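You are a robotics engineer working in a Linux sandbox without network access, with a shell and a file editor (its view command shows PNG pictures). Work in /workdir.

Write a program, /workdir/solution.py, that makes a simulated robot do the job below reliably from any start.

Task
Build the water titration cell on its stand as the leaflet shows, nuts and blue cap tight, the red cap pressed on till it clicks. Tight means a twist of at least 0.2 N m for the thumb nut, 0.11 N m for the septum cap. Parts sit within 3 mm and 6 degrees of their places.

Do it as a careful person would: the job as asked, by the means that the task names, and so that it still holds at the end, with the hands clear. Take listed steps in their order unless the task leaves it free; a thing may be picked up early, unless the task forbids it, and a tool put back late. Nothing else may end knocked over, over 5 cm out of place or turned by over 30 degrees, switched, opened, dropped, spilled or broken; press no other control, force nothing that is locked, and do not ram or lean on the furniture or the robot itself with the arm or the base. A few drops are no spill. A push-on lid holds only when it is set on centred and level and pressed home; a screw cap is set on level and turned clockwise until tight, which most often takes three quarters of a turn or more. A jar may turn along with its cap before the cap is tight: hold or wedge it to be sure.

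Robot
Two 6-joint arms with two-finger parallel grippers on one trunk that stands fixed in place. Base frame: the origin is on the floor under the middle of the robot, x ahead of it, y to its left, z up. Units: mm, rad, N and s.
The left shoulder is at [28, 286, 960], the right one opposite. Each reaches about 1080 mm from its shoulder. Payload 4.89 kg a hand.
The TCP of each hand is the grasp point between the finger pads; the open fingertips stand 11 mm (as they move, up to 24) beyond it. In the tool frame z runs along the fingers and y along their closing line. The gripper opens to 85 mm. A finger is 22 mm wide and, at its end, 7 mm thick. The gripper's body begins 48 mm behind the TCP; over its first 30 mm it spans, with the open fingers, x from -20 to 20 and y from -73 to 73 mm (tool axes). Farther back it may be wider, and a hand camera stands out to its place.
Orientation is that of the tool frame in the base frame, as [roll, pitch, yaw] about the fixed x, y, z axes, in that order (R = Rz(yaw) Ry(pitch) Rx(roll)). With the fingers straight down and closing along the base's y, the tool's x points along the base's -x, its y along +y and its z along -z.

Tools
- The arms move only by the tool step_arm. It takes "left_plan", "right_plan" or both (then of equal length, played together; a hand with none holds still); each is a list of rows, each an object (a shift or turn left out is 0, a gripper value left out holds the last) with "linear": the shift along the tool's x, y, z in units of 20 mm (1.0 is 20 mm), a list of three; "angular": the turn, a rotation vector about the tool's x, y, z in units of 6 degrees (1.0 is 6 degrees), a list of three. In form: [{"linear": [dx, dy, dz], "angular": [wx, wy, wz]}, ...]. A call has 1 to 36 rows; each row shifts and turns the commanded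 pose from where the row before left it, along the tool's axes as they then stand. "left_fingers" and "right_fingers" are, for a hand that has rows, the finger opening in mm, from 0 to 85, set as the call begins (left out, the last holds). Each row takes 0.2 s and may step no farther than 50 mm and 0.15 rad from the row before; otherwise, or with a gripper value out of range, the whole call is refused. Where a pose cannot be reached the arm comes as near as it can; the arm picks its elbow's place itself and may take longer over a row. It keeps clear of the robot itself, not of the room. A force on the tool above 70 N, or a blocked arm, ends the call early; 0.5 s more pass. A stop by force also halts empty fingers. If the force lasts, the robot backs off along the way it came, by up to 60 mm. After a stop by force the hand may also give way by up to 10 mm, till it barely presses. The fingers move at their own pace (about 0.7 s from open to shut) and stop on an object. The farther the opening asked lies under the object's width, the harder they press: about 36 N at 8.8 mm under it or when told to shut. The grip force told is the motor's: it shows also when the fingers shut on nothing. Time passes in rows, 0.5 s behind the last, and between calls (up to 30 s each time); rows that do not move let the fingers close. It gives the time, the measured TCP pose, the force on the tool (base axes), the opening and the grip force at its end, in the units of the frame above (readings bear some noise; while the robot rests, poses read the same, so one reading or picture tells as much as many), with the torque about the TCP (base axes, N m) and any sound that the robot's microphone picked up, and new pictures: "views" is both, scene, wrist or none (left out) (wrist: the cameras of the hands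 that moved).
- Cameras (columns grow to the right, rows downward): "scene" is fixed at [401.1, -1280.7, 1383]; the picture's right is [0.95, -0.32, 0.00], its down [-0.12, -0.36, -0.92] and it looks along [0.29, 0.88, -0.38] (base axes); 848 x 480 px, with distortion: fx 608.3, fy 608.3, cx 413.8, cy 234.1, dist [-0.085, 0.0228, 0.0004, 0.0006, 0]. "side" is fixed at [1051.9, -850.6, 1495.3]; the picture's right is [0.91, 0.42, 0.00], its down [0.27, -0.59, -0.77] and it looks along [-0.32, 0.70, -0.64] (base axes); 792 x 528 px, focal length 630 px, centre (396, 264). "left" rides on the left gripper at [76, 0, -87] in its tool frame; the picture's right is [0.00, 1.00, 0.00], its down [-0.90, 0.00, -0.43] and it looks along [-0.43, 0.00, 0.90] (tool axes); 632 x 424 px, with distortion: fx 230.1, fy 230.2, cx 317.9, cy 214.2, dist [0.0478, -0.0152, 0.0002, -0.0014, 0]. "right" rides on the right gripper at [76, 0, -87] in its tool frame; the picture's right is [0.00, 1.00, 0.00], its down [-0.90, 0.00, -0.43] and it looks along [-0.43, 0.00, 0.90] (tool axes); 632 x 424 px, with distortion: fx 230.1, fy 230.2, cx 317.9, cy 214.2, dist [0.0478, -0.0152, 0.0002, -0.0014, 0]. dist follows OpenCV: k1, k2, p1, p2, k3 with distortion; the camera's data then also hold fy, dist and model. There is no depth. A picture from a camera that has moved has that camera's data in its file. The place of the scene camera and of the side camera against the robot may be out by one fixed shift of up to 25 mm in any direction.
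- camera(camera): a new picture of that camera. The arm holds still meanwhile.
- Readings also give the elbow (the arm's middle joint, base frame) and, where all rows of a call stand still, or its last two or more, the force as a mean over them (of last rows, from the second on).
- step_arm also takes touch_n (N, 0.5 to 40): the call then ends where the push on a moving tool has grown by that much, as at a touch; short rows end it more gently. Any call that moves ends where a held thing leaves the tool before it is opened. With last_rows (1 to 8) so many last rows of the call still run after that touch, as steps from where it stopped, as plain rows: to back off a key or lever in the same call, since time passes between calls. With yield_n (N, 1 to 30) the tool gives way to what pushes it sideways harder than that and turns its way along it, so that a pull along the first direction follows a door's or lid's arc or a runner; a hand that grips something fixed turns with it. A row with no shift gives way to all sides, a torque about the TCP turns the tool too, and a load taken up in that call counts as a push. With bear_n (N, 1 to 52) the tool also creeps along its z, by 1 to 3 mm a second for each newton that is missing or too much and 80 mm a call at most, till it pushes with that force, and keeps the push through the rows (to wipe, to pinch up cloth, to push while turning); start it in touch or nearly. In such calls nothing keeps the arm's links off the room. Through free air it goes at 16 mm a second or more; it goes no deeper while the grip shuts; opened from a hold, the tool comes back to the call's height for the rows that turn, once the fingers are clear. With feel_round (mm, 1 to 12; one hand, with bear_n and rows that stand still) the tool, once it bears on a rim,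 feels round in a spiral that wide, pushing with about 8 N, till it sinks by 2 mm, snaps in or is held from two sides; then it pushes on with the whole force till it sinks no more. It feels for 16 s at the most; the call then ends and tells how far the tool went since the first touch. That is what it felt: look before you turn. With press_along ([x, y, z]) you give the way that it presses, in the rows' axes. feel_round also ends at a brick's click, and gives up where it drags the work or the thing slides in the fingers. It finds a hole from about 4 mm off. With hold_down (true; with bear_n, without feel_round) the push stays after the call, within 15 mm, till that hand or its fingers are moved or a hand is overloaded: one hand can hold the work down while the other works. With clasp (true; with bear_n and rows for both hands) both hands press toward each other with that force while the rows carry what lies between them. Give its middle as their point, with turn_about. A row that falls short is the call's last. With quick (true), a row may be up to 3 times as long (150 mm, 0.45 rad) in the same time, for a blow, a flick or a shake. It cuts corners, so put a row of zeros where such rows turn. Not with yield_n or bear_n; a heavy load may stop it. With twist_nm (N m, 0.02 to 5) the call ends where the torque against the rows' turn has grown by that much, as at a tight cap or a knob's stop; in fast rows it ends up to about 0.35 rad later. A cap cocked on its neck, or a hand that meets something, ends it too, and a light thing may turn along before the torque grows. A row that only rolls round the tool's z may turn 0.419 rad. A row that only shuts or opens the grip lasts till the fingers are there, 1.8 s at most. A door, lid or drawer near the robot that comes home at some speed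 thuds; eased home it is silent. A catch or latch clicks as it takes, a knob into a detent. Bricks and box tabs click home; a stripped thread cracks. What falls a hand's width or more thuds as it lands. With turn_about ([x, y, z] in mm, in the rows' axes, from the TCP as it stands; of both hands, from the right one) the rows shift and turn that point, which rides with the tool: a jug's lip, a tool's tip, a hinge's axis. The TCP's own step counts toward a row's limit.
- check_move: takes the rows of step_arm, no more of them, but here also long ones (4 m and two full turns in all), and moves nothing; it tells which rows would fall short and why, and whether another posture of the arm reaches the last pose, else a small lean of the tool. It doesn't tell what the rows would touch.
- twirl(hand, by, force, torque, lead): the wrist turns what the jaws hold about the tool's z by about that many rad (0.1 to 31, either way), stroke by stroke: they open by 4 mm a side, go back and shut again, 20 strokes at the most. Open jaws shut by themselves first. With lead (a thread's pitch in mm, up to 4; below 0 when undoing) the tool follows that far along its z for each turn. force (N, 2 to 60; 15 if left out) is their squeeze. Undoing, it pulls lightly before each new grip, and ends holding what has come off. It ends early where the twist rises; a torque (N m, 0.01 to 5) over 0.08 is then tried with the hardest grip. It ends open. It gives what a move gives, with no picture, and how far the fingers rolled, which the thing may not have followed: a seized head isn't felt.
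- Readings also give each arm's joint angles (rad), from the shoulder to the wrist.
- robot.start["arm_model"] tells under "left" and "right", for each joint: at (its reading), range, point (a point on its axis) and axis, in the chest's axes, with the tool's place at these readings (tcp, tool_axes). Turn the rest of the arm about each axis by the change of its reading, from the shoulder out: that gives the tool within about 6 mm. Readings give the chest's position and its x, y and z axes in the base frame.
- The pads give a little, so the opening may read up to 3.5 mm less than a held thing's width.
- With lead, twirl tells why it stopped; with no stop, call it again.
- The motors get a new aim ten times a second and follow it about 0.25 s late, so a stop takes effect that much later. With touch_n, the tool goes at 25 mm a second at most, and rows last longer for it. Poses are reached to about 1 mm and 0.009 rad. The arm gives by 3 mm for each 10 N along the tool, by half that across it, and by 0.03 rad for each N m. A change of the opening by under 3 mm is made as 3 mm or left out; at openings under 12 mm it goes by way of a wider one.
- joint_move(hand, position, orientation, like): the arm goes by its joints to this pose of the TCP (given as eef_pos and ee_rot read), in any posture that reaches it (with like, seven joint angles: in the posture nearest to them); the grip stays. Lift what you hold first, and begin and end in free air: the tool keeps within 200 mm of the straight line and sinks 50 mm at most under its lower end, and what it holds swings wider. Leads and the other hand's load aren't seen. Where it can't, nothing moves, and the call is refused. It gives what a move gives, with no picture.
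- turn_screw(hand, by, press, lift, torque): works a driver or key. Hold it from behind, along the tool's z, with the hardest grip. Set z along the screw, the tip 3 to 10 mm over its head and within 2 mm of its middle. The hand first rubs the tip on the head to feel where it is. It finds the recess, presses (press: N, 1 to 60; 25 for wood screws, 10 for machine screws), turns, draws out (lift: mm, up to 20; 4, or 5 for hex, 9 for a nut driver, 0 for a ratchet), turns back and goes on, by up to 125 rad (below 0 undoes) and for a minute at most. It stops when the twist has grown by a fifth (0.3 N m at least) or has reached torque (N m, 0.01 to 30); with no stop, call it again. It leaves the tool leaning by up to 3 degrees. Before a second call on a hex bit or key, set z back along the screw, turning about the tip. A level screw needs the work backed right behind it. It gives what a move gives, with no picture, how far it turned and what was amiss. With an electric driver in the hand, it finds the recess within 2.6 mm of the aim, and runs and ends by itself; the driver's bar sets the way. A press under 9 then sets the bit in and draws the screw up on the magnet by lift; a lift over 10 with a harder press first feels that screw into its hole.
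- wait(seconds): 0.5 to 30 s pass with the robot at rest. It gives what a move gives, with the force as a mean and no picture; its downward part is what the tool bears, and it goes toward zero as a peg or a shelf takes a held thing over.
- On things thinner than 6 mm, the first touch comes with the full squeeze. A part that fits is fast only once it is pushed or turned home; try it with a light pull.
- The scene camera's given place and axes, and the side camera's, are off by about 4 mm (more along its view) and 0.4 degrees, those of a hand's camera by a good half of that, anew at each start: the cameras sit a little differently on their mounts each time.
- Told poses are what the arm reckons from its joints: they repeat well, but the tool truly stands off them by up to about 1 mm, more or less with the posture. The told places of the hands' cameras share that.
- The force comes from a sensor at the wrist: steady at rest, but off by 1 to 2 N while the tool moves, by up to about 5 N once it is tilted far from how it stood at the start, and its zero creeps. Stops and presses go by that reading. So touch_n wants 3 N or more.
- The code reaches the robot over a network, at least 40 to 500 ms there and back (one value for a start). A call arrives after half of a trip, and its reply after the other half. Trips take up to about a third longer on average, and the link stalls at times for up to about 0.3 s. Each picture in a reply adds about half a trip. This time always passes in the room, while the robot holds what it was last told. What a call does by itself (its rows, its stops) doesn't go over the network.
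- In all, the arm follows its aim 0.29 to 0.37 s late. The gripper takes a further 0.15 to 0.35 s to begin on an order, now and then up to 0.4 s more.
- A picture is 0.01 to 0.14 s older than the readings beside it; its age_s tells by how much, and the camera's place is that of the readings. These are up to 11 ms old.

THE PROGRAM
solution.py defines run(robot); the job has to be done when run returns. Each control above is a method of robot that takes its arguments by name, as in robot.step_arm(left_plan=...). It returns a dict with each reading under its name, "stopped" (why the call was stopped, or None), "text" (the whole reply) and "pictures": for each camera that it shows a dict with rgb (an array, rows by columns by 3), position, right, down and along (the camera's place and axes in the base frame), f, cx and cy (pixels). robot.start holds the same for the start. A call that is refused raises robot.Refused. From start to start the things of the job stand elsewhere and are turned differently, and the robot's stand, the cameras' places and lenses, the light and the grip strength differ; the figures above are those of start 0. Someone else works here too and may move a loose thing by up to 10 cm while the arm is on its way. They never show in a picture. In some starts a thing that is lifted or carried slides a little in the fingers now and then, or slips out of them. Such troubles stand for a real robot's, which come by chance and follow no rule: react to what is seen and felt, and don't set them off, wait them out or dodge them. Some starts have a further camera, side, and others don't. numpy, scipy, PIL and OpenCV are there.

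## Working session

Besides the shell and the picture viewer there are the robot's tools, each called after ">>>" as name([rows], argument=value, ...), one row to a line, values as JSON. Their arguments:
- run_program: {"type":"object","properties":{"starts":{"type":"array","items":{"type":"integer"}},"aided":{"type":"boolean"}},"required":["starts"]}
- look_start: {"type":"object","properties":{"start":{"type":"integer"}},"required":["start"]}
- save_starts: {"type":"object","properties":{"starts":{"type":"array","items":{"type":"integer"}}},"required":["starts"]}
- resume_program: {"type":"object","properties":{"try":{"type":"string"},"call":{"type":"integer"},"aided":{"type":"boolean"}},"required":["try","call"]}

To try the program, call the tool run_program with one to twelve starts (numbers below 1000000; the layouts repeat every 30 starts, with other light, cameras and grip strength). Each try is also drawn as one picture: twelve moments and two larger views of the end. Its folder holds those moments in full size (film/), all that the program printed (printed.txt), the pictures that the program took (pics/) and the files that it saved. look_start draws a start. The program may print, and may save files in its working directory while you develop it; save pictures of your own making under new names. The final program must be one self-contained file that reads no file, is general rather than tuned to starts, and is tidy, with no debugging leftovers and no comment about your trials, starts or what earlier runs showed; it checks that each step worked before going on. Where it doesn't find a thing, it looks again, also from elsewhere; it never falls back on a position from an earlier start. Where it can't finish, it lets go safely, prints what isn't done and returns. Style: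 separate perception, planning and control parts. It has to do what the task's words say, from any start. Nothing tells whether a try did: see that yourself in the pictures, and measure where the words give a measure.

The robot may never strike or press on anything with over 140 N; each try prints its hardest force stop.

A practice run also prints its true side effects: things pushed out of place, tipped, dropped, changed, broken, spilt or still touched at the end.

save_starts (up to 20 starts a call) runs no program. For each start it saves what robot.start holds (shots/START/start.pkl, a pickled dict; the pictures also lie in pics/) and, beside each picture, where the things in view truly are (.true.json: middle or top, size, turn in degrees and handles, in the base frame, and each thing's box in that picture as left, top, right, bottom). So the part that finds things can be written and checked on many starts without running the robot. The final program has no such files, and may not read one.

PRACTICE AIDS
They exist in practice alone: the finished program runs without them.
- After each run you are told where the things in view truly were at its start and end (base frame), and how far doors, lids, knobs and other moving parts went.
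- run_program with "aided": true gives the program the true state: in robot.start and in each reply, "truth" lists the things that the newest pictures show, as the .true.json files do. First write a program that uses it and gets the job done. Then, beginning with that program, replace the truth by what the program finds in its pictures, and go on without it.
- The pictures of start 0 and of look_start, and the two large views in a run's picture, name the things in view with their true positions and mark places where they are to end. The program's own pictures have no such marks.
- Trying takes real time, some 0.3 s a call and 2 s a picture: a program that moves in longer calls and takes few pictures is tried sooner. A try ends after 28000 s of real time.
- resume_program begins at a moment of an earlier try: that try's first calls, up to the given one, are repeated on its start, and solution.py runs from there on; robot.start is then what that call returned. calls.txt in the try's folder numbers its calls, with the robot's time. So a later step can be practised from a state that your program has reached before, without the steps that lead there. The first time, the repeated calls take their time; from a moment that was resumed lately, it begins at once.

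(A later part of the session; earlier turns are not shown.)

```bash
cd /workdir/w && cat src/35_grasp.py; cat src/10_shape.py
```

```text
# A way to take a part from one pose to another. `hold` is the tool's pose in the part's frame, `width` the part's
# width between the pads and `opening` that of the jaws on the way down to it.
Transfer = collections.namedtuple('Transfer', 'cost hand hold source target width opening')
SPIN_STEP = 15 * DEG
LAYING_AIR = 6  # a part that is laid down may be let go this far above the bench


def spins(kind, T):
    """The poses that put a part in the same place as T does, and whose y axis is level."""
    if not is_round(kind):
        return [T]
    if is_lying(T):
        y = unit(np.cross(UP, T[:3, 2]))
        return [pose(T[:3, 3], np.column_stack([np.cross(side * y, T[:3, 2]), side * y, T[:3, 2]])) for side in (1, -1)]
    return [T @ pose(axes=rot_z(a)) for a in np.arange(0, 2 * np.pi - 0.01, SPIN_STEP)]


def best_hold(grip, tilt, floors, seated):
    """The tool's pose on a part at this tilt from its axis, and the length of the contact.

    The fingertips stay above each floor (a normal and a level in the part's frame) and, if the part is to be
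    seated, above the gripped stretch's lower end.
    """
    axes = leaning(0, tilt)
    x, z = np.meshgrid(np.arange(-grip.aside, grip.aside + 0.1, 1), np.arange(grip.low - 12, grip.high + 12, 0.5))
    tips = np.column_stack([x.ravel(), 0 * x.ravel(), z.ravel()])
    edge = tips[:, None] + np.linspace(-11, 11, 12)[:, None] * axes[:, 0]
    allowed = np.ones(len(tips), bool)
    for normal, level in floors:
        allowed &= (edge @ normal).min(1) >= level + 1.3
    if seated:
        allowed &= ((edge[..., 2] >= grip.low) | (np.abs(edge[..., 0]) > grip.ledge + 1)).all(1)
    line = (np.outer(np.arange(grip.low + 0.25, grip.high, 0.5), UP) - tips[:, None]) @ axes
    inset = np.minimum(np.minimum(11 - np.abs(line[..., 0]), -line[..., 2]), 26 + line[..., 2])
    contact = 0.5 * ramp(inset, 0, 2.5).sum(1) * allowed
    merit = np.minimum(contact, 22) + 0.02 * np.clip(inset, 0, 8).sum(1) * allowed - 0.02 * np.abs(tips[:, 0])
    merit -= 0.01 * np.abs(tips[:, 2] - (grip.low + grip.high) / 2)
    k = merit.argmax()
    return pose(tips[k] - finger_tip(grip.width) * axes[:, 2], axes), contact[k]


def holds(kind, grip, source, target, seated):
    """The holds across a part that suit it at both ends of a transfer, each with its cost and width."""
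    leans = [np.arctan2(-T[2, 0], T[2, 2]) for T in (source, target)]
    angles = leans[1] + np.radians([0, 8, -8, 15, -15, 22, -22, 30, -30, 38, -38, 45, -45, 52, -52])
    for angle, clear in itertools.product(angles, (0, 3.5) if grip.low < 4 else (0,)):
        tilts = [abs(np.angle(np.exp(1j * (angle - lean)))) / DEG for lean in leans]
        if max(tilts) > (31 if seated and kind not in CANNOT_STAND else 56):
            continue
        floors = [(T[2, :3], (SHAPES[kind].cloud @ T[2, :3]).min() + by)
                  for T, by in ((source, clear), (target, -LAYING_AIR * (is_lying(target) and not seated)))]
        hold, contact = best_hold(grip, angle, floors, seated and kind != 'stirrer')
        eye = apply(hold, CAMERA[:3, 3])
        head_hides_tip = seated and kind in RODS and abs(eye[0]) < 0.12 * eye[2]
        if contact < 1.8 or head_hides_tip:
            continue
        cost = (tilts[0] + (3 if seated else 1) * tilts[1]) / 30 + 6 / contact + 0.1 * clear
        if kind == 'cover':
            for yaw in (45, 135, 225, 315):
                yield cost, pose((*grip.at, 0), rot_z(yaw * DEG)) @ hold, grip.width
        else:
            for side in (1, -1)[:1 + (grip.at[1] > 0)]:
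                yield cost, shifted(hold, (0, side * grip.at[1], 0)), grip.width


def end_holds(kind, source):
    """The holds on the two ends of a lying part."""
    shape = SHAPES[kind]
    width = np.ptp(shape.cloud @ source[:3, :3].T @ unit(source[:3, 2] * (1, 1, 0)))
    for tilt, aside in itertools.product((0, 15, -15), (0, 7, -7)) if width < 72 else ():
        axes = leaning(np.arctan2(source[1, 1], source[0, 1]), tilt * DEG)
        tip = apply(source, shape.middle + (0, aside, 0))
        tip[2] = BENCH + 1 + 11 * np.sin(abs(tilt) * DEG)
        hold = inverse(source) @ pose(tip - finger_tip(width) * axes[:, 2], axes)
        yield 2 + abs(tilt) / 15 + abs(aside) / 7, hold, width


def all_holds(kind, source, target, seated):
    """A lying part that is only moved to another spot may also be held in a spare way."""
    yield from holds(kind, GRIPS[kind], source, target, seated)
    if not seated and is_lying(source) and source[2, 0] * target[2, 0] > 0.5:
        yield from end_holds(kind, source)
        if kind in SPARE_GRIPS:
            yield from holds(kind, SPARE_GRIPS[kind], source, target, seated)


class Site:
    """One end of a transfer: the poses that the part may have there, and what is around it.

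    `supports` are the things that the fingertips come close to by design; `rise` is the straight way up from there,
    and `spare` the reach that should be left there for corrections.
    """

    def __init__(self, poses, obstacles, supports, rise, sweep=0, spare=8):
        self.poses, self.room, self.supports = poses, Room(obstacles), Room(supports)
        self.rise, self.sweep, self.spare = rise, sweep, spare

    def cost(self, hand, T, opening):
        """What it costs to have the tool at T; infinite if it cannot get there."""
        q = joints(hand, T)
        if q is None or joints(hand, shifted(T, UP * self.rise)) is None or lowest(T, opening) < 0.6:
            return np.inf
        if apply(T, hand_corners(opening)[10:])[..., 2].min() < BENCH + 8 or self.room.arm_gap(hand, T) < 12:
            return np.inf
        gap = 12.0
        for lift in (0, 12, 30, 55):
            raised = shifted(T, UP * lift)
            gap = min(gap, self.room.hand_gap(raised, opening, gap))
            if gap < 1.5 or self.supports.hand_gap(raised, opening, 2.0) < 0.3:
                return np.inf
        return 8 / gap + 0.25 * abs(q[5]) + max(0, self.spare - spare_reach(hand, shifted(T, UP * self.rise))) / 4

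    def best(self, hand, hold, opening):
        """The cheapest of the part's poses for this hold. A part to be screwed needs room for a stroke."""
        costs = np.array([self.cost(hand, T @ hold, opening) for T in self.poses])
        costs = np.max([np.roll(costs, k) for k in range(self.sweep + 1)], axis=0)
        return costs.min(), self.poses[costs.argmin()]


def plan_transfer(kind, source, target, hand_costs, seated):
    """The cheapest way to take a part from one site to the other, or None."""
    def postures_at(site):
        groups = {}
        for T in site.poses:
            groups.setdefault(round(np.arctan2(-T[2, 0], T[2, 2]) / (np.pi / 2)) % 4, []).append(T)
        for poses in groups.values():
            part = copy.copy(site)
            part.poses = poses
            yield part

    options = [(cost + hand_cost + (5 - margin) / 2, hand, hold, a, b, width, width + 2 * margin)
               for a in postures_at(source) for b in postures_at(target)
               for cost, hold, width in all_holds(kind, a.poses[0], b.poses[0], seated)
               for hand, hand_cost in hand_costs.items() for margin in (5, 2.5)]
    best = Transfer(np.inf, *[None] * 6)
    for cost, hand, hold, a, b, width, opening in sorted(options, key=lambda option: option[0]):
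        if cost + 1.4 >= best.cost:
            break
        there, start = a.best(hand, hold, opening)
        if cost + there + 0.7 < best.cost:
            here, end = b.best(hand, hold, width + 6)
            if cost + there + here < best.cost:
                best = Transfer(cost + there + here, hand, hold, start, end, width, opening)
    return best if best.hand else None


def other_hand(hand):
    return HANDS[1 - HANDS.index(hand)]


def pick_site(scene, part):
    supports = scene.supports(part)
    return Site(spins(part.kind, part.pose), scene.clouds(part, *supports), [thing.cloud for thing in supports],
                45 if supports else 12, spare=20 if part.kind in RODS else 8)


def hover_height(step):
    """How far above its place a part is held for aiming."""
    return 60 if step.kind == 'stirrer' else step.entry + (14 if step.kind in RODS else 25)


def sighting(part, step, place):
    """The tool's pose in which its camera sees a held rod's tip reach to just short of the middle of the bore."""
    radius, mouth = part.shape.pieces[0].outer, apply(place, UP * step.entry)
    rod = shifted(place, UP * hover_height(step))
    tool, tip = rod @ inverse(part.in_hand), apply(rod, UP * radius)
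    sight = unit(tip - apply(tool, CAMERA[:3, 3]))
    landing = tip + sight * (mouth - tip)[2] / sight[2]
    return shifted(tool, mouth + unit(sight * (1, 1, 0)) * (1.5 - radius / sight[2]) - landing)


def nearest_spin(kind, place, T):
    """The pose that puts a part in its place with the least turn from T."""
    if kind == 'stirrer' and place[:3, 2] @ T[:3, 2] < 0:
        place = turned(place, rot_z(np.pi), apply(place, SHAPES[kind].middle))
    if not is_round(kind):
        return place
    rest = place[:3, :3].T @ T[:3, :3]
    return place @ pose(axes=rot_z(np.arctan2(rest[1, 0] - rest[0, 1], rest[0, 0] + rest[1, 1])))


def seat_site(scene, step):
    """The site of a step's place."""
    place = shifted(scene.place_of(step), UP * step.drop)
    poses = spins(step.kind, place)
    if step.kind == 'stirrer':
        poses += spins(step.kind, turned(place, rot_z(np.pi), apply(place, SHAPES['stirrer'].middle)))
    supports = [part for part in scene.parts if part.fitted and part.kind in ('cover', step.host)]
    return Site(poses, scene.clouds(scene.part_for(step), *supports), [part.cloud for part in supports],
                hover_height(step), 6 if step.twist else 0, 28 if step.kind in RODS else 14)


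def free_spots(scene, part, count=6):
    """Spots on the bench that have room around them and are easy to reach, the best first."""
    grid = apply(scene.stand.pose, [(x, y, 0) for x in range(-480, 481, 30) for y in range(-180, 121, 30)])
    points = np.vstack([cloud[::4] for cloud in scene.clouds(part)])
    room = (cdist(grid[:, :2], points[:, :2]) - 0.5 * np.minimum(points[:, 2] - BENCH, 120)).min(1)
    reach = np.min([np.abs(np.linalg.norm((grid - shoulder(hand))[:, :2], axis=1) - 700) for hand in HANDS], 0)
    merit = np.minimum(room, 110) - 0.15 * reach - 0.07 * np.linalg.norm(grid - part.middle, axis=1)
    spots = []
    for spot in grid[np.argsort(-merit)]:
        if len(spots) < count and all(np.linalg.norm(spot - other) > 70 for other in spots):
            spots.append(spot * (1, 1, 0))
    return spots


def plan_fitting(scene, step, hand_costs):
    """A way to take a step's part straight to its place, or None."""
    return plan_transfer(step.kind, pick_site(scene, scene.part_for(step)), seat_site(scene, step), hand_costs, True)


def gets_boxed_in(scene, part, step, hand_costs):
    """Whether the growing cell will leave little or no room for taking the part of a later step."""
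    later = scene.before(step)
    transfer = plan_fitting(later, step, hand_costs)
    if transfer is None:
        return True
    grasp = transfer.hand, transfer.source @ transfer.hold, transfer.opening
    return pick_site(later, later.part_for(step)).cost(*grasp) > pick_site(scene, part).cost(*grasp) + 1.3


def plan_staging(scene, part, step, hand_costs):
    """A way to stand a step's part on a free spot or else to lay it there, so that it can be taken on; or None."""
    kind, source, clouds, spots = part.kind, pick_site(scene, part), scene.clouds(part), free_spots(scene, part)

    def site(axes, spot):
        return Site(spins(kind, shifted(on_bench(part.shape, axes), spot)), clouds, [], 30)

    def take_on(source, spot):
        if kind in CANNOT_STAND:
            return plan_transfer(kind, source, seat_site(scene, step), hand_costs, True)
        return plan_transfer(kind, source, site(np.eye(3), spot), hand_costs, False)

    for spot in spots if kind not in CANNOT_STAND else ():
        transfer = take_on(source, spot)
        if transfer:
            return transfer
    tilt = np.arccos(part.pose[2, 2]) if is_lying(part.pose) else np.pi / 2
    for yaw, spot, hand in itertools.product((180, 135, 225), spots, HANDS):
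        axes = rot_z(bearing(hand, spot) + yaw * DEG) @ rot_y(tilt)
        transfer = plan_transfer(kind, source, site(axes, spot + UP * LAYING_AIR), hand_costs, False)
        if transfer and take_on(site(axes, spot), spot):
            return transfer
    if part.pose[2, 2] < -0.7 and np.linalg.norm((spots[0] - part.middle)[:2]) > 40:
        return plan_transfer(kind, source, site(rot_x(np.pi), spots[0]), hand_costs, False)
    return None


def plan_dragging(scene, part):
    """How to drag or roll a low part away from what it lies against: the hand, the pose in which its shut fingertips
    rest on the part, and their way from there. None if there is no room for that.
    """
    room, cloud = Room(scene.clouds(part, *scene.supports(part))), part.cloud
    if np.ptp(cloud[:, 2]) > 30 or is_in_holder(part.kind, part.pose):
        return None
    top = cloud[cloud[:, 2] > cloud[:, 2].max() - 1.5].mean(0) * (1, 1, 0) + UP * cloud[:, 2].max()
    ways = sorted(circle(8) @ rot_z(np.arctan2(part.pose[1, 2], part.pose[0, 2])).T,
                  key=lambda way: -sum(np.sqrt(room.gap_of_points(cloud + by * way, 0, 60)) for by in (8, 20, 35)))
    site = Site([], scene.clouds(part), [], 30)
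    for way, ahead, tilt, yaw, hand in itertools.product(ways[:3], (-4, 0, 4), (0, 15, -15), (0, 180, 90, 270), HANDS):
        axes = leaning(np.arctan2(way[1], way[0]) + yaw * DEG, 0) @ rot_x(tilt * DEG)
        T = pose(top + ahead * way - axes[:, 2] * finger_tip(0), axes)
        if all(site.cost(hand, shifted(T, by * way), 0) < np.inf for by in (0, 18, 35)):
            return hand, T, 35 * way
    return None


# ======================================================================================================
# Shapes
# ======================================================================================================

class Tube:
    """A cylinder along z, with a bore if `inner` is given. Clear tubes hide nothing."""

    def __init__(self, outer, low, high, inner=0.0, at=(0, 0), colour=None, clear=False, edges='tbijs'):
        self.outer, self.low, self.high, self.inner = outer, low, high, inner
        self.at = np.array([at[0], at[1], 0.0])
        self.colour, self.clear, self.kinds = colour, clear, edges

    def edges(self, eye, spacing):
        """Points and tangents of the top and bottom rims (t, b), those of the bore (i, j) and the sides (s)."""
        for kind, radius, z in zip('tbij', (self.outer, self.outer, self.inner, self.inner), (self.high, self.low) * 2):
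            if kind in self.kinds and radius:
                ring = circle(int(np.clip(2 * np.pi * radius / spacing, 6, 72)))
                yield self.at + ring * radius + UP * z, np.cross(UP, ring)
        to_eye = (eye - self.at)[:2]
        if 's' in self.kinds and np.linalg.norm(to_eye) > 1.05 * self.outer:
            length = self.high - self.low
            n = int(np.clip(length / spacing + 0.5, 1, 24))
            z = self.low + (np.arange(n) + 0.5) * length / n
            for sign in (-1, 1):
                a = np.arctan2(to_eye[1], to_eye[0]) + sign * np.arccos(self.outer / np.linalg.norm(to_eye))
                yield self.at + self.outer * np.array([np.cos(a), np.sin(a), 0]) + np.outer(z, UP), np.tile(UP, (n, 1))

    def hides(self, points, eye):
        p, d = points - self.at, eye - points
        with np.errstate(divide='ignore', invalid='ignore'):
            a, b = (self.low + 0.1 - p[:, 2]) / d[:, 2], (self.high - 0.1 - p[:, 2]) / d[:, 2]
            first, last = np.maximum(np.minimum(a, b), 0), np.minimum(np.maximum(a, b), 1)
            nearest = np.clip(-(p[:, :2] * d[:, :2]).sum(1) / ((d[:, :2] ** 2).sum(1) + 1e-9), first, last)
            r_first, r_last, r_nearest = (np.linalg.norm(p[:, :2] + t[:, None] * d[:, :2], axis=1)
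                                          for t in (first, last, nearest))
            bore = self.inner + 0.1 if self.inner else -1
            return (first < last) & (r_nearest < self.outer - 0.1) & (np.maximum(r_first, r_last) > bore)

    def surface(self, spacing, margin=0.0):
        """Points on the wall and both ends, `margin` away from the rims."""
        heights = np.linspace(self.low + margin, self.high - margin, int((self.high - self.low) / spacing) + 2)
        radii = np.linspace(self.inner + margin, self.outer - margin, int((self.outer - self.inner) / spacing) + 2)
        rings = [(self.outer, z) for z in heights] + [(r, z) for r in radii for z in (self.low, self.high)]
        return np.vstack([self.at + circle(int(2 * np.pi * r / spacing) + 4) * r + UP * z for r, z in rings])


class Slab:
    """A convex outline (anticlockwise) drawn out along z."""

    def __init__(self, outline, low, high, colour=None, edges='t'):
        self.corners = np.column_stack([outline, np.zeros(len(outline))])
        self.sides = np.roll(self.corners, -1, 0) - self.corners
        self.normals = unit(np.cross(self.sides, UP))
        self.low, self.high, self.colour, self.clear, self.kinds = low, high, colour, False, edges

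    @classmethod
    def box(cls, x0, x1, y0, y1, low, high, **options):
        return cls([(x0, y0), (x1, y0), (x1, y1), (x0, y1)], low, high, **options)

    def rim(self, spacing):
        lengths = np.linalg.norm(self.sides, axis=1)
        ends = np.cumsum(lengths)
        along = np.arange(spacing / 2, ends[-1], spacing)
        side = np.searchsorted(ends, along)
        tangents = unit(self.sides)[side]
        return self.corners[side] + tangents * (along - (ends - lengths)[side])[:, None], tangents

    def edges(self, eye, spacing):
        points, tangents = self.rim(2 * spacing)
        for kind, z in (('t', self.high), ('b', self.low)):
            if kind in self.kinds:
                yield points + UP * z, tangents

    def hides(self, points, eye):
        normals = np.vstack([self.normals, UP, -UP])
        limits = np.r_[(self.normals * self.corners).sum(1), self.high, -self.low] - 0.1
        room, rate = limits - points @ normals.T, (eye - points) @ normals.T + 1e-9
        first = np.where(rate < 0, room / rate, 0).max(1)
        last = np.where(rate > 0, room / rate, 1).min(1)
        return np.maximum(first, 0) < np.minimum(last, 1)

    def surface(self, spacing, margin=0.0):
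        rim = self.rim(spacing)[0]
        wall = [rim + UP * z for z in np.linspace(self.low + margin, self.high - margin,
                                                  int((self.high - self.low) / spacing) + 2)]
        lo, hi = self.corners.min(0), self.corners.max(0)
        grid = np.array(list(itertools.product(np.arange(lo[0], hi[0], spacing), np.arange(lo[1], hi[1], spacing),
                                               [self.high])))
        inside = (grid @ self.normals.T < (self.normals * self.corners).sum(1) - margin).all(1)
        return np.vstack(wall + [grid[inside], self.corners + UP * self.high])


class Shape:
    """Tubes and slabs in one frame, whose origin is the middle of the underside."""

    def __init__(self, *pieces, spacing=3.0):
        self.pieces = pieces
        self.cloud = np.vstack([piece.surface(spacing) for piece in pieces])
        self.height = self.cloud[:, 2].max()
        self.radius = np.linalg.norm(self.cloud[:, :2], axis=1).max()
        self.small = bool(self.radius < 20)
        self.middle = UP * self.height / 2
        self.extent = np.linalg.norm(self.cloud - self.middle, axis=1).max()
        painted = [piece for piece in pieces if piece.colour]
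        self.colour = painted[0].colour if painted else None
        self.paint = np.vstack([piece.surface(spacing, 1.2) for piece in painted or pieces])

    def hides(self, points, eye):
        hidden = np.zeros(len(points), bool)
        for piece in self.pieces:
            if not piece.clear:
                hidden |= piece.hides(points, eye)
        return hidden

    def edges(self, eye, spacing):
        points, tangents = map(np.vstack, zip(*(e for piece in self.pieces for e in piece.edges(eye, spacing))))
        seen = ~self.hides(points, eye)
        return points[seen], tangents[seen]

    def outline(self, level):
        """The edges on one level, as seen from straight above."""
        points, tangents = self.edges(UP * 1e5, 0.5)
        on_it = (np.abs(points[:, 2] - level) < 0.6) & (tangents[:, 2] == 0)
        return points[on_it], tangents[on_it]
```

```bash
cd /workdir; grep -nE 'stroke|TROUBLE|checkpoint|PLAN' runs/033_start614/log.txt | cut -c1-170 | sed -n 1,80p; cat w/dev.py | head -80; cat w/exp11.py
```

```text
39:== checkpoint survey call 20 cpu 29
40:PLAN cell left 2.4 tilt [0, 0] hold [  0.   -48.3   86.58] 21.5
66:== checkpoint done0 call 39 cpu 40
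67:PLAN seal ring left 3.0 tilt [0, 0] hold [  0.   -51.3   27.45] 17.5
92:== checkpoint done1 call 57 cpu 44
93:PLAN stirrer left 3.2 tilt [1, 0] hold [-21.5   0.   12.5] 19
121:== checkpoint done2 call 77 cpu 48
122:PLAN cover left 2.5 tilt [0, 0] hold [-20.5   20.5   35.07] 40
153:== checkpoint done3 call 100 cpu 65
154:PLAN nut left 4.3 tilt [15, 15] hold [ 1.8   0.   28.64] 35.5
180:  stroke 0 False left 7.5 twist 0.03 [3.92 1.09 1.93] False
184:  stroke 1 False left 5.3 twist 0.04 [-0.76 -0.28  2.74] False
188:  stroke 2 False left 5.8 twist 0.03 [ 0.15 -4.14  0.3 ] False
192:  stroke 3 False left 5.8 twist 0.01 [ 2.58 -1.19  3.26] False
196:  stroke 4 False left 5.4 twist 0.01 [-2.07 -0.59  0.01] False
200:  stroke 5 False left 4.3 twist 0.01 [-2.55 -0.22  0.7 ] False
204:  stroke 6 False left 4.3 twist 0.02 [ 2.55 -2.38  0.24] False
208:  stroke 7 False left 4.0 twist 0.04 [-1.35  0.31  0.  ] False
212:  stroke 8 False left 3.7 twist 0.02 [-2.22  0.02  1.73] False
216:  stroke 9 False left 3.9 twist 0.02 [-0.05  3.96  2.12] False
220:  stroke 10 False left 2.2 twist 0.03 [ 0.93 -1.62  1.95] False
224:  stroke 11 False left 2.7 twist 0.03 [-2.37 -0.2   2.39] False
228:  stroke 12 False left 2.2 twist -0.01 [-2.12 -0.87 -0.2 ] False
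232:  stroke 13 False left 2.2 twist 0.03 [ 2.33 -1.99  0.29] False
236:  stroke 14 False left 1.1 twist 0.01 [-0.17  0.56  1.61] False
240:  stroke 15 False left 1.5 twist -0.01 [-0.39  1.75  0.12] False
244:  stroke 16 False left 1.0 twist 0.04 [ 0.63 -2.53  0.33] False
248:  stroke 17 False left 0.2 twist 0.01 [-0.15  0.86  2.01] False
252:  stroke 18 False left 0.6 twist -0.03 [-0.37 -0.19 -0.12] True
286:  stroke 19 True left 1.9 twist 0.01 [-0.77 -1.87  0.67] False
290:  stroke 20 False left 1.8 twist 0.03 [0.38 3.3  0.61] False
294:  stroke 21 False left 1.0 twist -0.0 [-0.8   0.65  0.36] False
298:  stroke 22 False left 0.7 twist 0.01 [ 0.43  3.01 -0.01] False
302:  stroke 23 False left -0.0 twist 0.02 [ 0.45 -2.18 -0.13] False
306:  stroke 24 False left 2.3 twist 0.09 [ 9.56 -9.09 -1.34] False
310:  stroke 25 False left 0.1 twist -0.26 [ 9.   -0.57  0.06] True
345:TROUBLE the nut is not in the jaws
349:PLAN nut left 2.5 tilt [2, 0] hold [ 0.    0.   26.46] 35.5
354:TROUBLE the nut is not where it was
372:PLAN nut left 2.3 tilt [1, 0] hold [ 0.    0.   26.46] 35.5
377:TROUBLE the nut is turned another way than it seemed
386:TROUBLE the nut is turned another way than it seemed
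390:PLAN nut left 2.4 tilt [10, 0] hold [ 0.    0.   26.46] 35.5
395:TROUBLE the nut is turned another way than it seemed
404:TROUBLE the nut is not where it was
422:PLAN nut left 2.3 tilt [2, 0] hold [ 0.    0.   26.46] 35.5
427:TROUBLE the nut is turned another way than it seemed


import pickle, time, base64, zlib
np.set_printoptions(precision=2, suppress=True, linewidth=200, legacy='1.25' if np.__version__ >= '2' else False)
LOG = open('log.txt', 'w')
SHOT = [0]
CALLS = [0]
STATE = None
T0 = time.process_time()
def log(*a): print(*a, file=LOG, flush=True)
class Counted:
    def __init__(self, robot):
        self._r = robot; self.start = robot.start; self.Refused = robot.Refused
        if STATE is not None:
            self.start = dict(robot.start); self.start['pictures'] = {h: robot.camera(camera=h)['pictures'][h] for h in HANDS}
    def __getattr__(self, name):
        def call(**kw):
            r = getattr(self._r, name)(**kw); CALLS[0] += 1
            if 'truth' in r: Counted.truth = r['truth']
            return r
        return call
def trace(arm, options):
    r = arm.reply; extra = [l for l in r['text'].split('\n') if l and not l.startswith(('left', 'right', 'chest', 'time_s', 'stopped', 'pictures'))]
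    opt = {k.split('_')[-1] if 'fingers' in k else k: np.round(v, 2).tolist() for k, v in options.items()}
    log(f"   #{CALLS[0]} {r['time_s']:.0f}s {arm.hand[0]}", arm.pose[:3, 3].round(1), 'off', (arm.pose[:3, 3] - arm.aim[:3, 3]).round(1), 'F', arm.force.round(1), 'T', arm.torque, 'w', arm.opening, r[arm.hand + '_grip_force'], opt or '', (r['stopped'] or '').split(';')[0].replace('the force on the tool changed by as much as was asked', 'touch')[:160], extra or '')
def keep(arm, picture):
    SHOT[0] += 1
    p = dict(picture); p['png'] = cv2.imencode('.png', p.pop('rgb'))[1]
    with open('views.pkl', 'ab') as f: pickle.dump(dict(n=SHOT[0], hand=arm.hand, picture=p, tool=arm.pose, opening=arm.opening, mount=arm.camera.mount.copy(), neutral=arm.camera.neutral, time=arm.reply['time_s'], things=[(t.kind, t.pose, t.fitted, t.in_hand) for t in JOB[0].scene.things()]), f)
    log('   shot', SHOT[0])
JOB = [None]
def checkpoint(job, tag):
    sc = job.scene
    st = dict(tag=tag, call=CALLS[0], things=[{k: v for k, v in t.__dict__.items() if k != 'shape'} for t in (sc.stand, sc.leaflet, sc.holder, *sc.parts)], busy=job.busy,
              arms={h: (a.aim, a.camera.mount, a.camera.neutral, a.pads is not None) for h, a in job.arms.items()})
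    def plain(x):
        if isinstance(x, np.ndarray): return {'nd': x.tolist()}
        if isinstance(x, dict): return {k: plain(v) for k, v in x.items()}
        if isinstance(x, (list, tuple)): return [plain(v) for v in x]
        return x.item() if isinstance(x, np.generic) else x
    with open('state.txt', 'a') as f: f.write(repr(plain(st)) + '\n')
    log('== checkpoint', tag, 'call', CALLS[0], f'cpu {time.process_time() - T0:.0f}')
def restore(job):
    JOB[0] = job
    if STATE is None: return False
    def rich(x):
        if isinstance(x, dict): return np.array(x['nd']) if 'nd' in x else {k: rich(v) for k, v in x.items()}
        return [rich(v) for v in x] if isinstance(x, list) else x
    st = rich(STATE); sc = job.scene; CALLS[0] = st['call']; job.busy = st['busy']
    for t, d in zip((sc.stand, sc.leaflet, sc.holder, *sc.parts), st['things']): t.__dict__.update(d)
    for h, (aim, mount, neutral, pads) in st['arms'].items():
        a = job.arms[h]; a.aim, a.camera.mount, a.camera.neutral = aim, mount, neutral
        if pads: a.pads = (pad_shape(85), np.eye(4), [], np.zeros(6))
    return True

TRUE_NAMES = {'cell': 'titration cell', 'stirrer': 'cell stirrer', 'seal ring': 'seal ring', 'cover': 'cell cover', 'septum': 'septum', 'bush': 'electrode bush', 'stopper': 'bored stopper', 'indicator': 'indicator electrode', 'drain': 'drain tube', 'generator': 'generator electrode', 'drying tube': 'drying tube', 'nut': 'thumb nut', 'blue cap': 'septum cap', 'red cap': 'drying tube cap'}
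def log_truth(shape, T, axes=np.eye(3)):
    kind = next(k for k, s in SHAPES.items() if s is shape); m = apply(T, shape.middle)
    ts = [t for t in getattr(Counted, 'truth', []) if t.get('name') == TRUE_NAMES[kind]]
    if ts:
        t = min(ts, key=lambda t: np.linalg.norm(np.array(t['centre']) - m))
        log('   TRUE', kind, ((np.array(t['centre']) - m) @ axes).round(1), 'tilt', t.get('tilt'))
def resume(job):
    for step in STEPS * (not job.scene['cell'].fitted):
        job.persist(job.prepare, step)
    for step in STEPS[job.scene.fitted_count():]:
        job.persist(job.fit, step)
_run = run
def run(robot): _run(Counted(robot))
```

```bash
cd /workdir; ls runs | tail -15; ls runs/034*; cat runs/034*/printed.txt | cut -c1-250 | tail -30
```

```text
032_start610
032_start611
033_start600
033_start606
033_start607
033_start611
033_start612
033_start613
033_start614
033_start615
033_start616
033_start617
033_start618
033_start619
034_start614
calls.txt
film
film.png
pics
printed.txt
solution.py
left_eef_pos: [804.8, 83.5, 889.5]
left_ee_rot: [3.126, 0.281, 2.087]
left_wrist_force: [12.7, -12.3, 0.8]
left_mean force: [12.63, -12.47, 0.81]
left_torque: [-0.22, -0.12, 0.04]
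left_grip_width: 23.7
left_grip_force: 42.8
left_joint angles: [0.199, 0.768, 0.0, 1.234, 2.199, 1.372, -0.833]
left_elbow: [347.9, 355.0, 1265.9]
time_s: 578.8
left_eef_pos: [806.3, 80.4, 891.0]
left_ee_rot: [3.124, 0.288, 2.084]
left_wrist_force: [0.3, -0.2, 1.4]
left_mean force: [2.57, -2.57, 1.96]
left_torque: [0.04, 0.05, 0.01]
left_grip_width: 32.8
left_grip_force: 0.1
left_joint angles: [0.201, 0.771, 0.0, 1.225, 2.203, 1.367, -0.833]
left_elbow: [348.9, 353.9, 1264.8]
left joints allow a turn about the tool's z of: [2.094, -3.84]
time_s: 581.5
left_eef_pos: [806.3, 80.4, 891.0]
left_ee_rot: [3.124, 0.288, 2.084]
left_wrist_force: [-0.2, -0.2, 1.5]
left_mean force: [0.23, -0.24, 1.32]
left_torque: [0.05, -0.02, 0.01]
left_grip_width: 32.8
left_grip_force: 0.0
left_joint angles: [0.201, 0.771, 0.0, 1.225, 2.203, 1.367, -0.833]
left_elbow: [348.9, 353.9, 1264.8]
```

```bash
cd /workdir; sed -n 244,346p runs/033_start614/log.txt | cut -c1-190 | awk 'NR<14 || NR>50'
```

```text
  stroke 16 False left 1.0 twist 0.04 [ 0.63 -2.53  0.33] False
   #167 466s l [804.2  93.7 890.9] off [-0.1  0.  -0.2] F [ 0.  -0.1  0.3] T [-0.01  0.01 -0.02] w 33.3 0.1   
   #168 470s l [802.1  87.8 889.6] off [-0.3 -0.1  0. ] F [0.2 0.9 4.2] T [0.02 0.11 0.  ] w 24.0 42.4 {'twist_nm': 0.16, 'fingers': 0.0}  
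   #169 472s l [802.1  87.9 888.7] off [-0.3 -0.  -0.9] F [0.4 0.  2.2] T [ 0.07  0.03 -0.01] w 33.3 0.1 {'fingers': 32.5}  
  stroke 17 False left 0.2 twist 0.01 [-0.15  0.86  2.01] False
   #170 476s l [804.2  93.7 890.2] off [-0.1 -0.1 -0.6] F [-0.3  0.2  0.8] T [-0.01  0.   -0.02] w 33.3 0.1   
   #171 479s l [804.1  91.5 889.1] off [ 1.7  3.4 -0.2] F [-0.8  0.2  1. ] T [-0.07  0.03 -0.06] w 24.0 42.7 {'twist_nm': 0.16, 'fingers': 0.0} stopped in row 11 (left hand): the torque grew
   #172 481s l [804.1  91.6 889.1] off [0.  0.1 0. ] F [-0.4  0.4  1.1] T [-0.06 -0.01 -0.03] w 33.3 0.0 {'fingers': 32.5}  
  stroke 18 False left 0.6 twist -0.03 [-0.37 -0.19 -0.12] True
   #173 483s l [804.4  94.  890.7] off [0.1 0.2 0.2] F [-0.2 -0.1  1. ] T [ 0.04 -0.03 -0.02] w 33.3 0.1   
   #174 485s l [805.   94.9 890.8] off [0.6 0.9 0.1] F [1.  1.3 0.8] T [0.07 0.05 0.02] w 24.3 42.8 {'fingers': 0.0}  
   #175 486s l [805.2  94.6 890.7] off [0.9 1.  0.2] F [0.2 5.8 1.3] T [-0.03  0.05 -0.03] w 24.3 43.1   
   #176 487s l [805.1  94.3 890.5] off [0.7 1.  0. ] F [3.3 4.3 1.6] T [-0.01 -0.03  0.  ] w 24.3 43.4   
  stroke 21 False left 1.0 twist -0.0 [-0.8   0.65  0.36] False
   #212 548s l [804.3  94.2 889.3] off [ 0.2  0.2 -0.2] F [-0.2 -0.   1.5] T [-0.08 -0.01 -0.02] w 32.8 0.0   
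   #213 552s l [802.   88.1 889.1] off [-0.2 -0.2 -0.4] F [1.5 3.7 1.6] T [-0.03  0.19 -0.03] w 24.0 42.9 {'twist_nm': 0.16, 'fingers': 0.0}  
   #214 554s l [802.   88.1 889.2] off [-0.2 -0.2 -0.3] F [1.1 0.7 1.6] T [-0.01  0.16 -0.03] w 32.8 0.0 {'fingers': 32.5}  
  stroke 22 False left 0.7 twist 0.01 [ 0.43  3.01 -0.01] False
   #215 557s l [803.5  93.9 889. ] off [-0.6 -0.4 -0.2] F [-0.2  0.1  0.7] T [0.02 0.01 0.  ] w 32.8 0.0   
   #216 562s l [802.6  87.5 888.6] off [ 0.3 -1.1 -0.6] F [ 1.3 -3.   1.4] T [0.04 0.14 0.  ] w 24.0 42.5 {'twist_nm': 0.16, 'fingers': 0.0}  
   #217 564s l [802.2  88.8 888.5] off [-0.1  0.2 -0.7] F [ 0.8 -0.8  1.5] T [ 0.    0.08 -0.02] w 32.8 0.1 {'fingers': 32.5}  
  stroke 23 False left -0.0 twist 0.02 [ 0.45 -2.18 -0.13] False
   #218 568s l [804.8  94.3 888.5] off [ 0.6  0.2 -0.4] F [0.2 0.6 1.1] T [-0.05  0.11 -0.01] w 32.8 0.1   
   #219 572s l [804.7  83.6 889.5] off [ 2.4 -4.8  0.6] F [ 12.3 -12.3   0.8] T [-0.16 -0.15  0.06] w 23.7 42.2 {'twist_nm': 0.16, 'fingers': 0.0}  
   #220 575s l [806.7  80.8 890.8] off [ 4.4 -7.6  1.9] F [ 2.7 -3.2  2.1] T [0.09 0.01 0.01] w 32.8 0.0 {'fingers': 32.5}  
  stroke 24 False left 2.3 twist 0.09 [ 9.56 -9.09 -1.34] False
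   #221 578s l [804.5  92.5 888.4] off [-0.7 -0.6 -0.2] F [-0.1  0.   0.9] T [ 0.    0.04 -0.01] w 32.8 0.0   
   #222 581s l [808.7  93.5 888.6] off [5.4 6.1 0. ] F [ 8.8 -0.6  1. ] T [ 0.06 -0.19 -0.24] w 24.0 42.4 {'twist_nm': 0.16, 'fingers': 0.0} stopped in row 10 (left hand): the torque grew by
   #223 583s l [808.7  93.5 888.6] off [0. 0. 0.] F [-0.2 -0.   0.9] T [-0.03  0.02 -0.01] w 32.8 0.0 {'fingers': 32.5}  
  stroke 25 False left 0.1 twist -0.26 [ 9.   -0.57  0.06] True
   #224 585s l [803.4  92.3 888.6] off [-2.8 -0.7  0.1] F [-0.   0.5  0.9] T [-0.08 -0.02 -0.03] w 32.8 0.0   
   #225 587s l [802.8  93.3 888.5] off [-0.6  1.  -0.1] F [-1.8  2.1  1.5] T [-0.11 -0.1  -0.13] w 25.6 42.7 {'fingers': 0.0}  
   #226 589s l [803.4  93.4 888.8] off [-2.9  0.6  0.3] F [-8.4  3.2  2.7] T [-0.18  0.05 -0.07] w 25.6 43.2   
   #227 590s l [804.3  93.2 888.8] off [-2.   0.6  0.3] F [-8.9  3.8  2.8] T [-0.11  0.17 -0.2 ] w 25.3 43.1   
   #228 591s l [804.9  93.3 888.7] off [-1.5  0.9  0.2] F [-6.4  4.7  3. ] T [-0.14  0.11 -0.2 ] w 24.8 42.6   
   #229 592s l [805.5  93.3 888.5] off [-1.   1.1 -0. ] F [-5.4  4.5  3.4] T [-0.06  0.15 -0.04] w 24.3 42.7   
   #230 594s l [806.   93.4 888.5] off [-0.5  1.4 -0. ] F [-3.2  4.   1.4] T [-0.18  0.04  0.02] w 24.0 43.4   
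   #231 595s l [805.8  93.3 888.5] off [-0.8  1.5 -0. ] F [-1.7  3.1  1.8] T [-0.03 -0.05  0.21] w 24.0 43.3   
   #232 596s l [805.8  93.1 888.5] off [-0.8  1.6 -0. ] F [-0.8  3.3  2. ] T [-0.03 -0.02  0.27] w 24.3 43.0   
   #233 597s l [806.3  92.9 888.5] off [-0.3  1.6 -0. ] F [-2.4  3.7  1.8] T [ 0.21 -0.01  0.27] w 24.3 42.9   
   #234 599s l [806.8  92.5 888.5] off [ 0.2  1.4 -0. ] F [-0.9  2.5  0.9] T [ 0.19 -0.02  0.27] w 24.8 42.7   
   #235 600s l [807.7  92.3 888.7] off [1.1 1.4 0.2] F [-0.4  3.5  1.5] T [-0.02  0.07  0.12] w 24.8 42.9   
   #236 601s l [808.2  92.  888.6] off [1.6 1.3 0.1] F [5.  1.6 1.9] T [-0.12  0.    0.2 ] w 24.8 42.7   
   #237 602s l [810.5  90.8 889.2] off [3.9 0.4 0.7] F [13.7  0.3  2.7] T [-0.06 -0.19 -0.11] w 22.7 42.7   
   #238 604s l [811.4  90.1 889.8] off [ 4.9 -0.1  1.3] F [15.7 -1.9  3.1] T [ 0.02 -0.18 -0.01] w 22.1 42.9   
   #239 605s l [811.8  89.3 889.7] off [ 5.3 -0.7  1.2] F [18.8 -3.1  2.9] T [-0.08 -0.3   0.06] w 21.6 43.2   
   #240 606s l [812.1  88.9 889.8] off [ 5.7 -0.9  1.3] F [19.2 -4.4  2.5] T [-0.09 -0.31  0.1 ] w 21.1 42.8   
   #241 608s l [812.4  88.4 889.8] off [ 6.1 -1.2  1.3] F [22.6 -5.2  2.2] T [-0.07 -0.26  0.17] w 20.8 42.7   
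   #242 609s l [812.8  88.  889.9] off [ 6.6 -1.4  1.4] F [21.4 -6.4  2.2] T [ 0.03 -0.24  0.26] w 20.3 42.8   
   #243 610s l [816.9  86.9 893.9] off [10.8 -2.3  5.4] F [ 35.4 -11.3   7.4] T [-0.14 -0.56 -0.06] w 0.0 32.5   
   #244 611s l [816.7  86.5 894. ] off [10.7 -2.5  5.5] F [ 35.  -11.    7.1] T [-0.19 -0.64 -0.07] w 0.0 33.0   
   #245 612s l [816.5  86.1 894.3] off [10.6 -2.7  5.8] F [ 35.3 -10.3   6.9] T [-0.13 -0.55 -0.08] w 0.0 32.8   
   #246 614s l [816.2  85.8 894.3] off [10.4 -2.8  5.8] F [ 34.4 -10.4   7.1] T [-0.15 -0.66 -0.02] w 0.0 32.8   
   #247 615s l [816.2  85.6 894.2] off [10.6 -2.8  5.7] F [ 35.3 -11.4   7.4] T [-0.17 -0.6  -0.01] w 0.0 32.9   
   #248 616s l [816.1  85.3 894.2] off [10.6 -3.   5.7] F [ 34.7 -12.6   6.4] T [-0.18 -0.61  0.  ] w 0.0 32.7   
   #249 617s l [816.   84.9 894.3] off [10.7 -3.2  5.8] F [ 33.9 -12.2   7.5] T [-0.29 -0.62 -0.01] w 0.0 32.6   
   #250 619s l [815.9  84.5 894.3] off [10.7 -3.4  5.8] F [ 34.5 -12.5   7. ] T [-0.24 -0.54 -0.02] w 0.0 33.0   
   #251 620s l [815.7  84.3 894.1] off [10.7 -3.5  5.6] F [ 33.7 -12.9   6.5] T [-0.25 -0.64  0.02] w 0.0 33.2   
   #252 621s l [815.6  83.9 894.1] off [10.8 -3.8  5.6] F [ 33.4 -12.6   6.1] T [-0.2  -0.68  0.02] w 0.0 33.0   
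   #253 622s l [815.5  83.6 894.2] off [10.8 -3.9  5.7] F [ 34.  -14.3   6.6] T [-0.2  -0.61  0.01] w 0.0 32.7   
   #254 624s l [815.7  82.9 894.7] off [11.2 -4.5  6.2] F [ 6.7 -1.  -0.8] T [-0.06 -0.07 -0.01] w 0.0 34.3  stopped in row 2 (left hand): the held thing left the tool 
   #255 625s l [814.7  83.  894.6] off [10.4 -4.3  6.1] F [ 40.4 -15.3   6.2] T [-0.31 -0.73 -0.04] w 0.0 34.8   
   #256 628s l [815.3  80.3 890.8] off [11.  -7.   2.3] F [ 42.9 -21.7   1.1] T [-0.53 -0.66 -0.06] w 30.4 0.1 {'fingers': 31.5}  
   #257 630s l [803.1  88.2 933.5] off [-1.2  0.9 -0. ] F [0.2 0.1 1. ] T [-0.03  0.06 -0.02] w 32.0 0.0   
TROUBLE the nut is not in the jaws
   #258 631s l [803.1  88.1 933.5] off [ 0.  -0.1  0. ] F [0.4 0.2 1. ] T [-0.03  0.05 -0.03] w 32.0 0.0   
```

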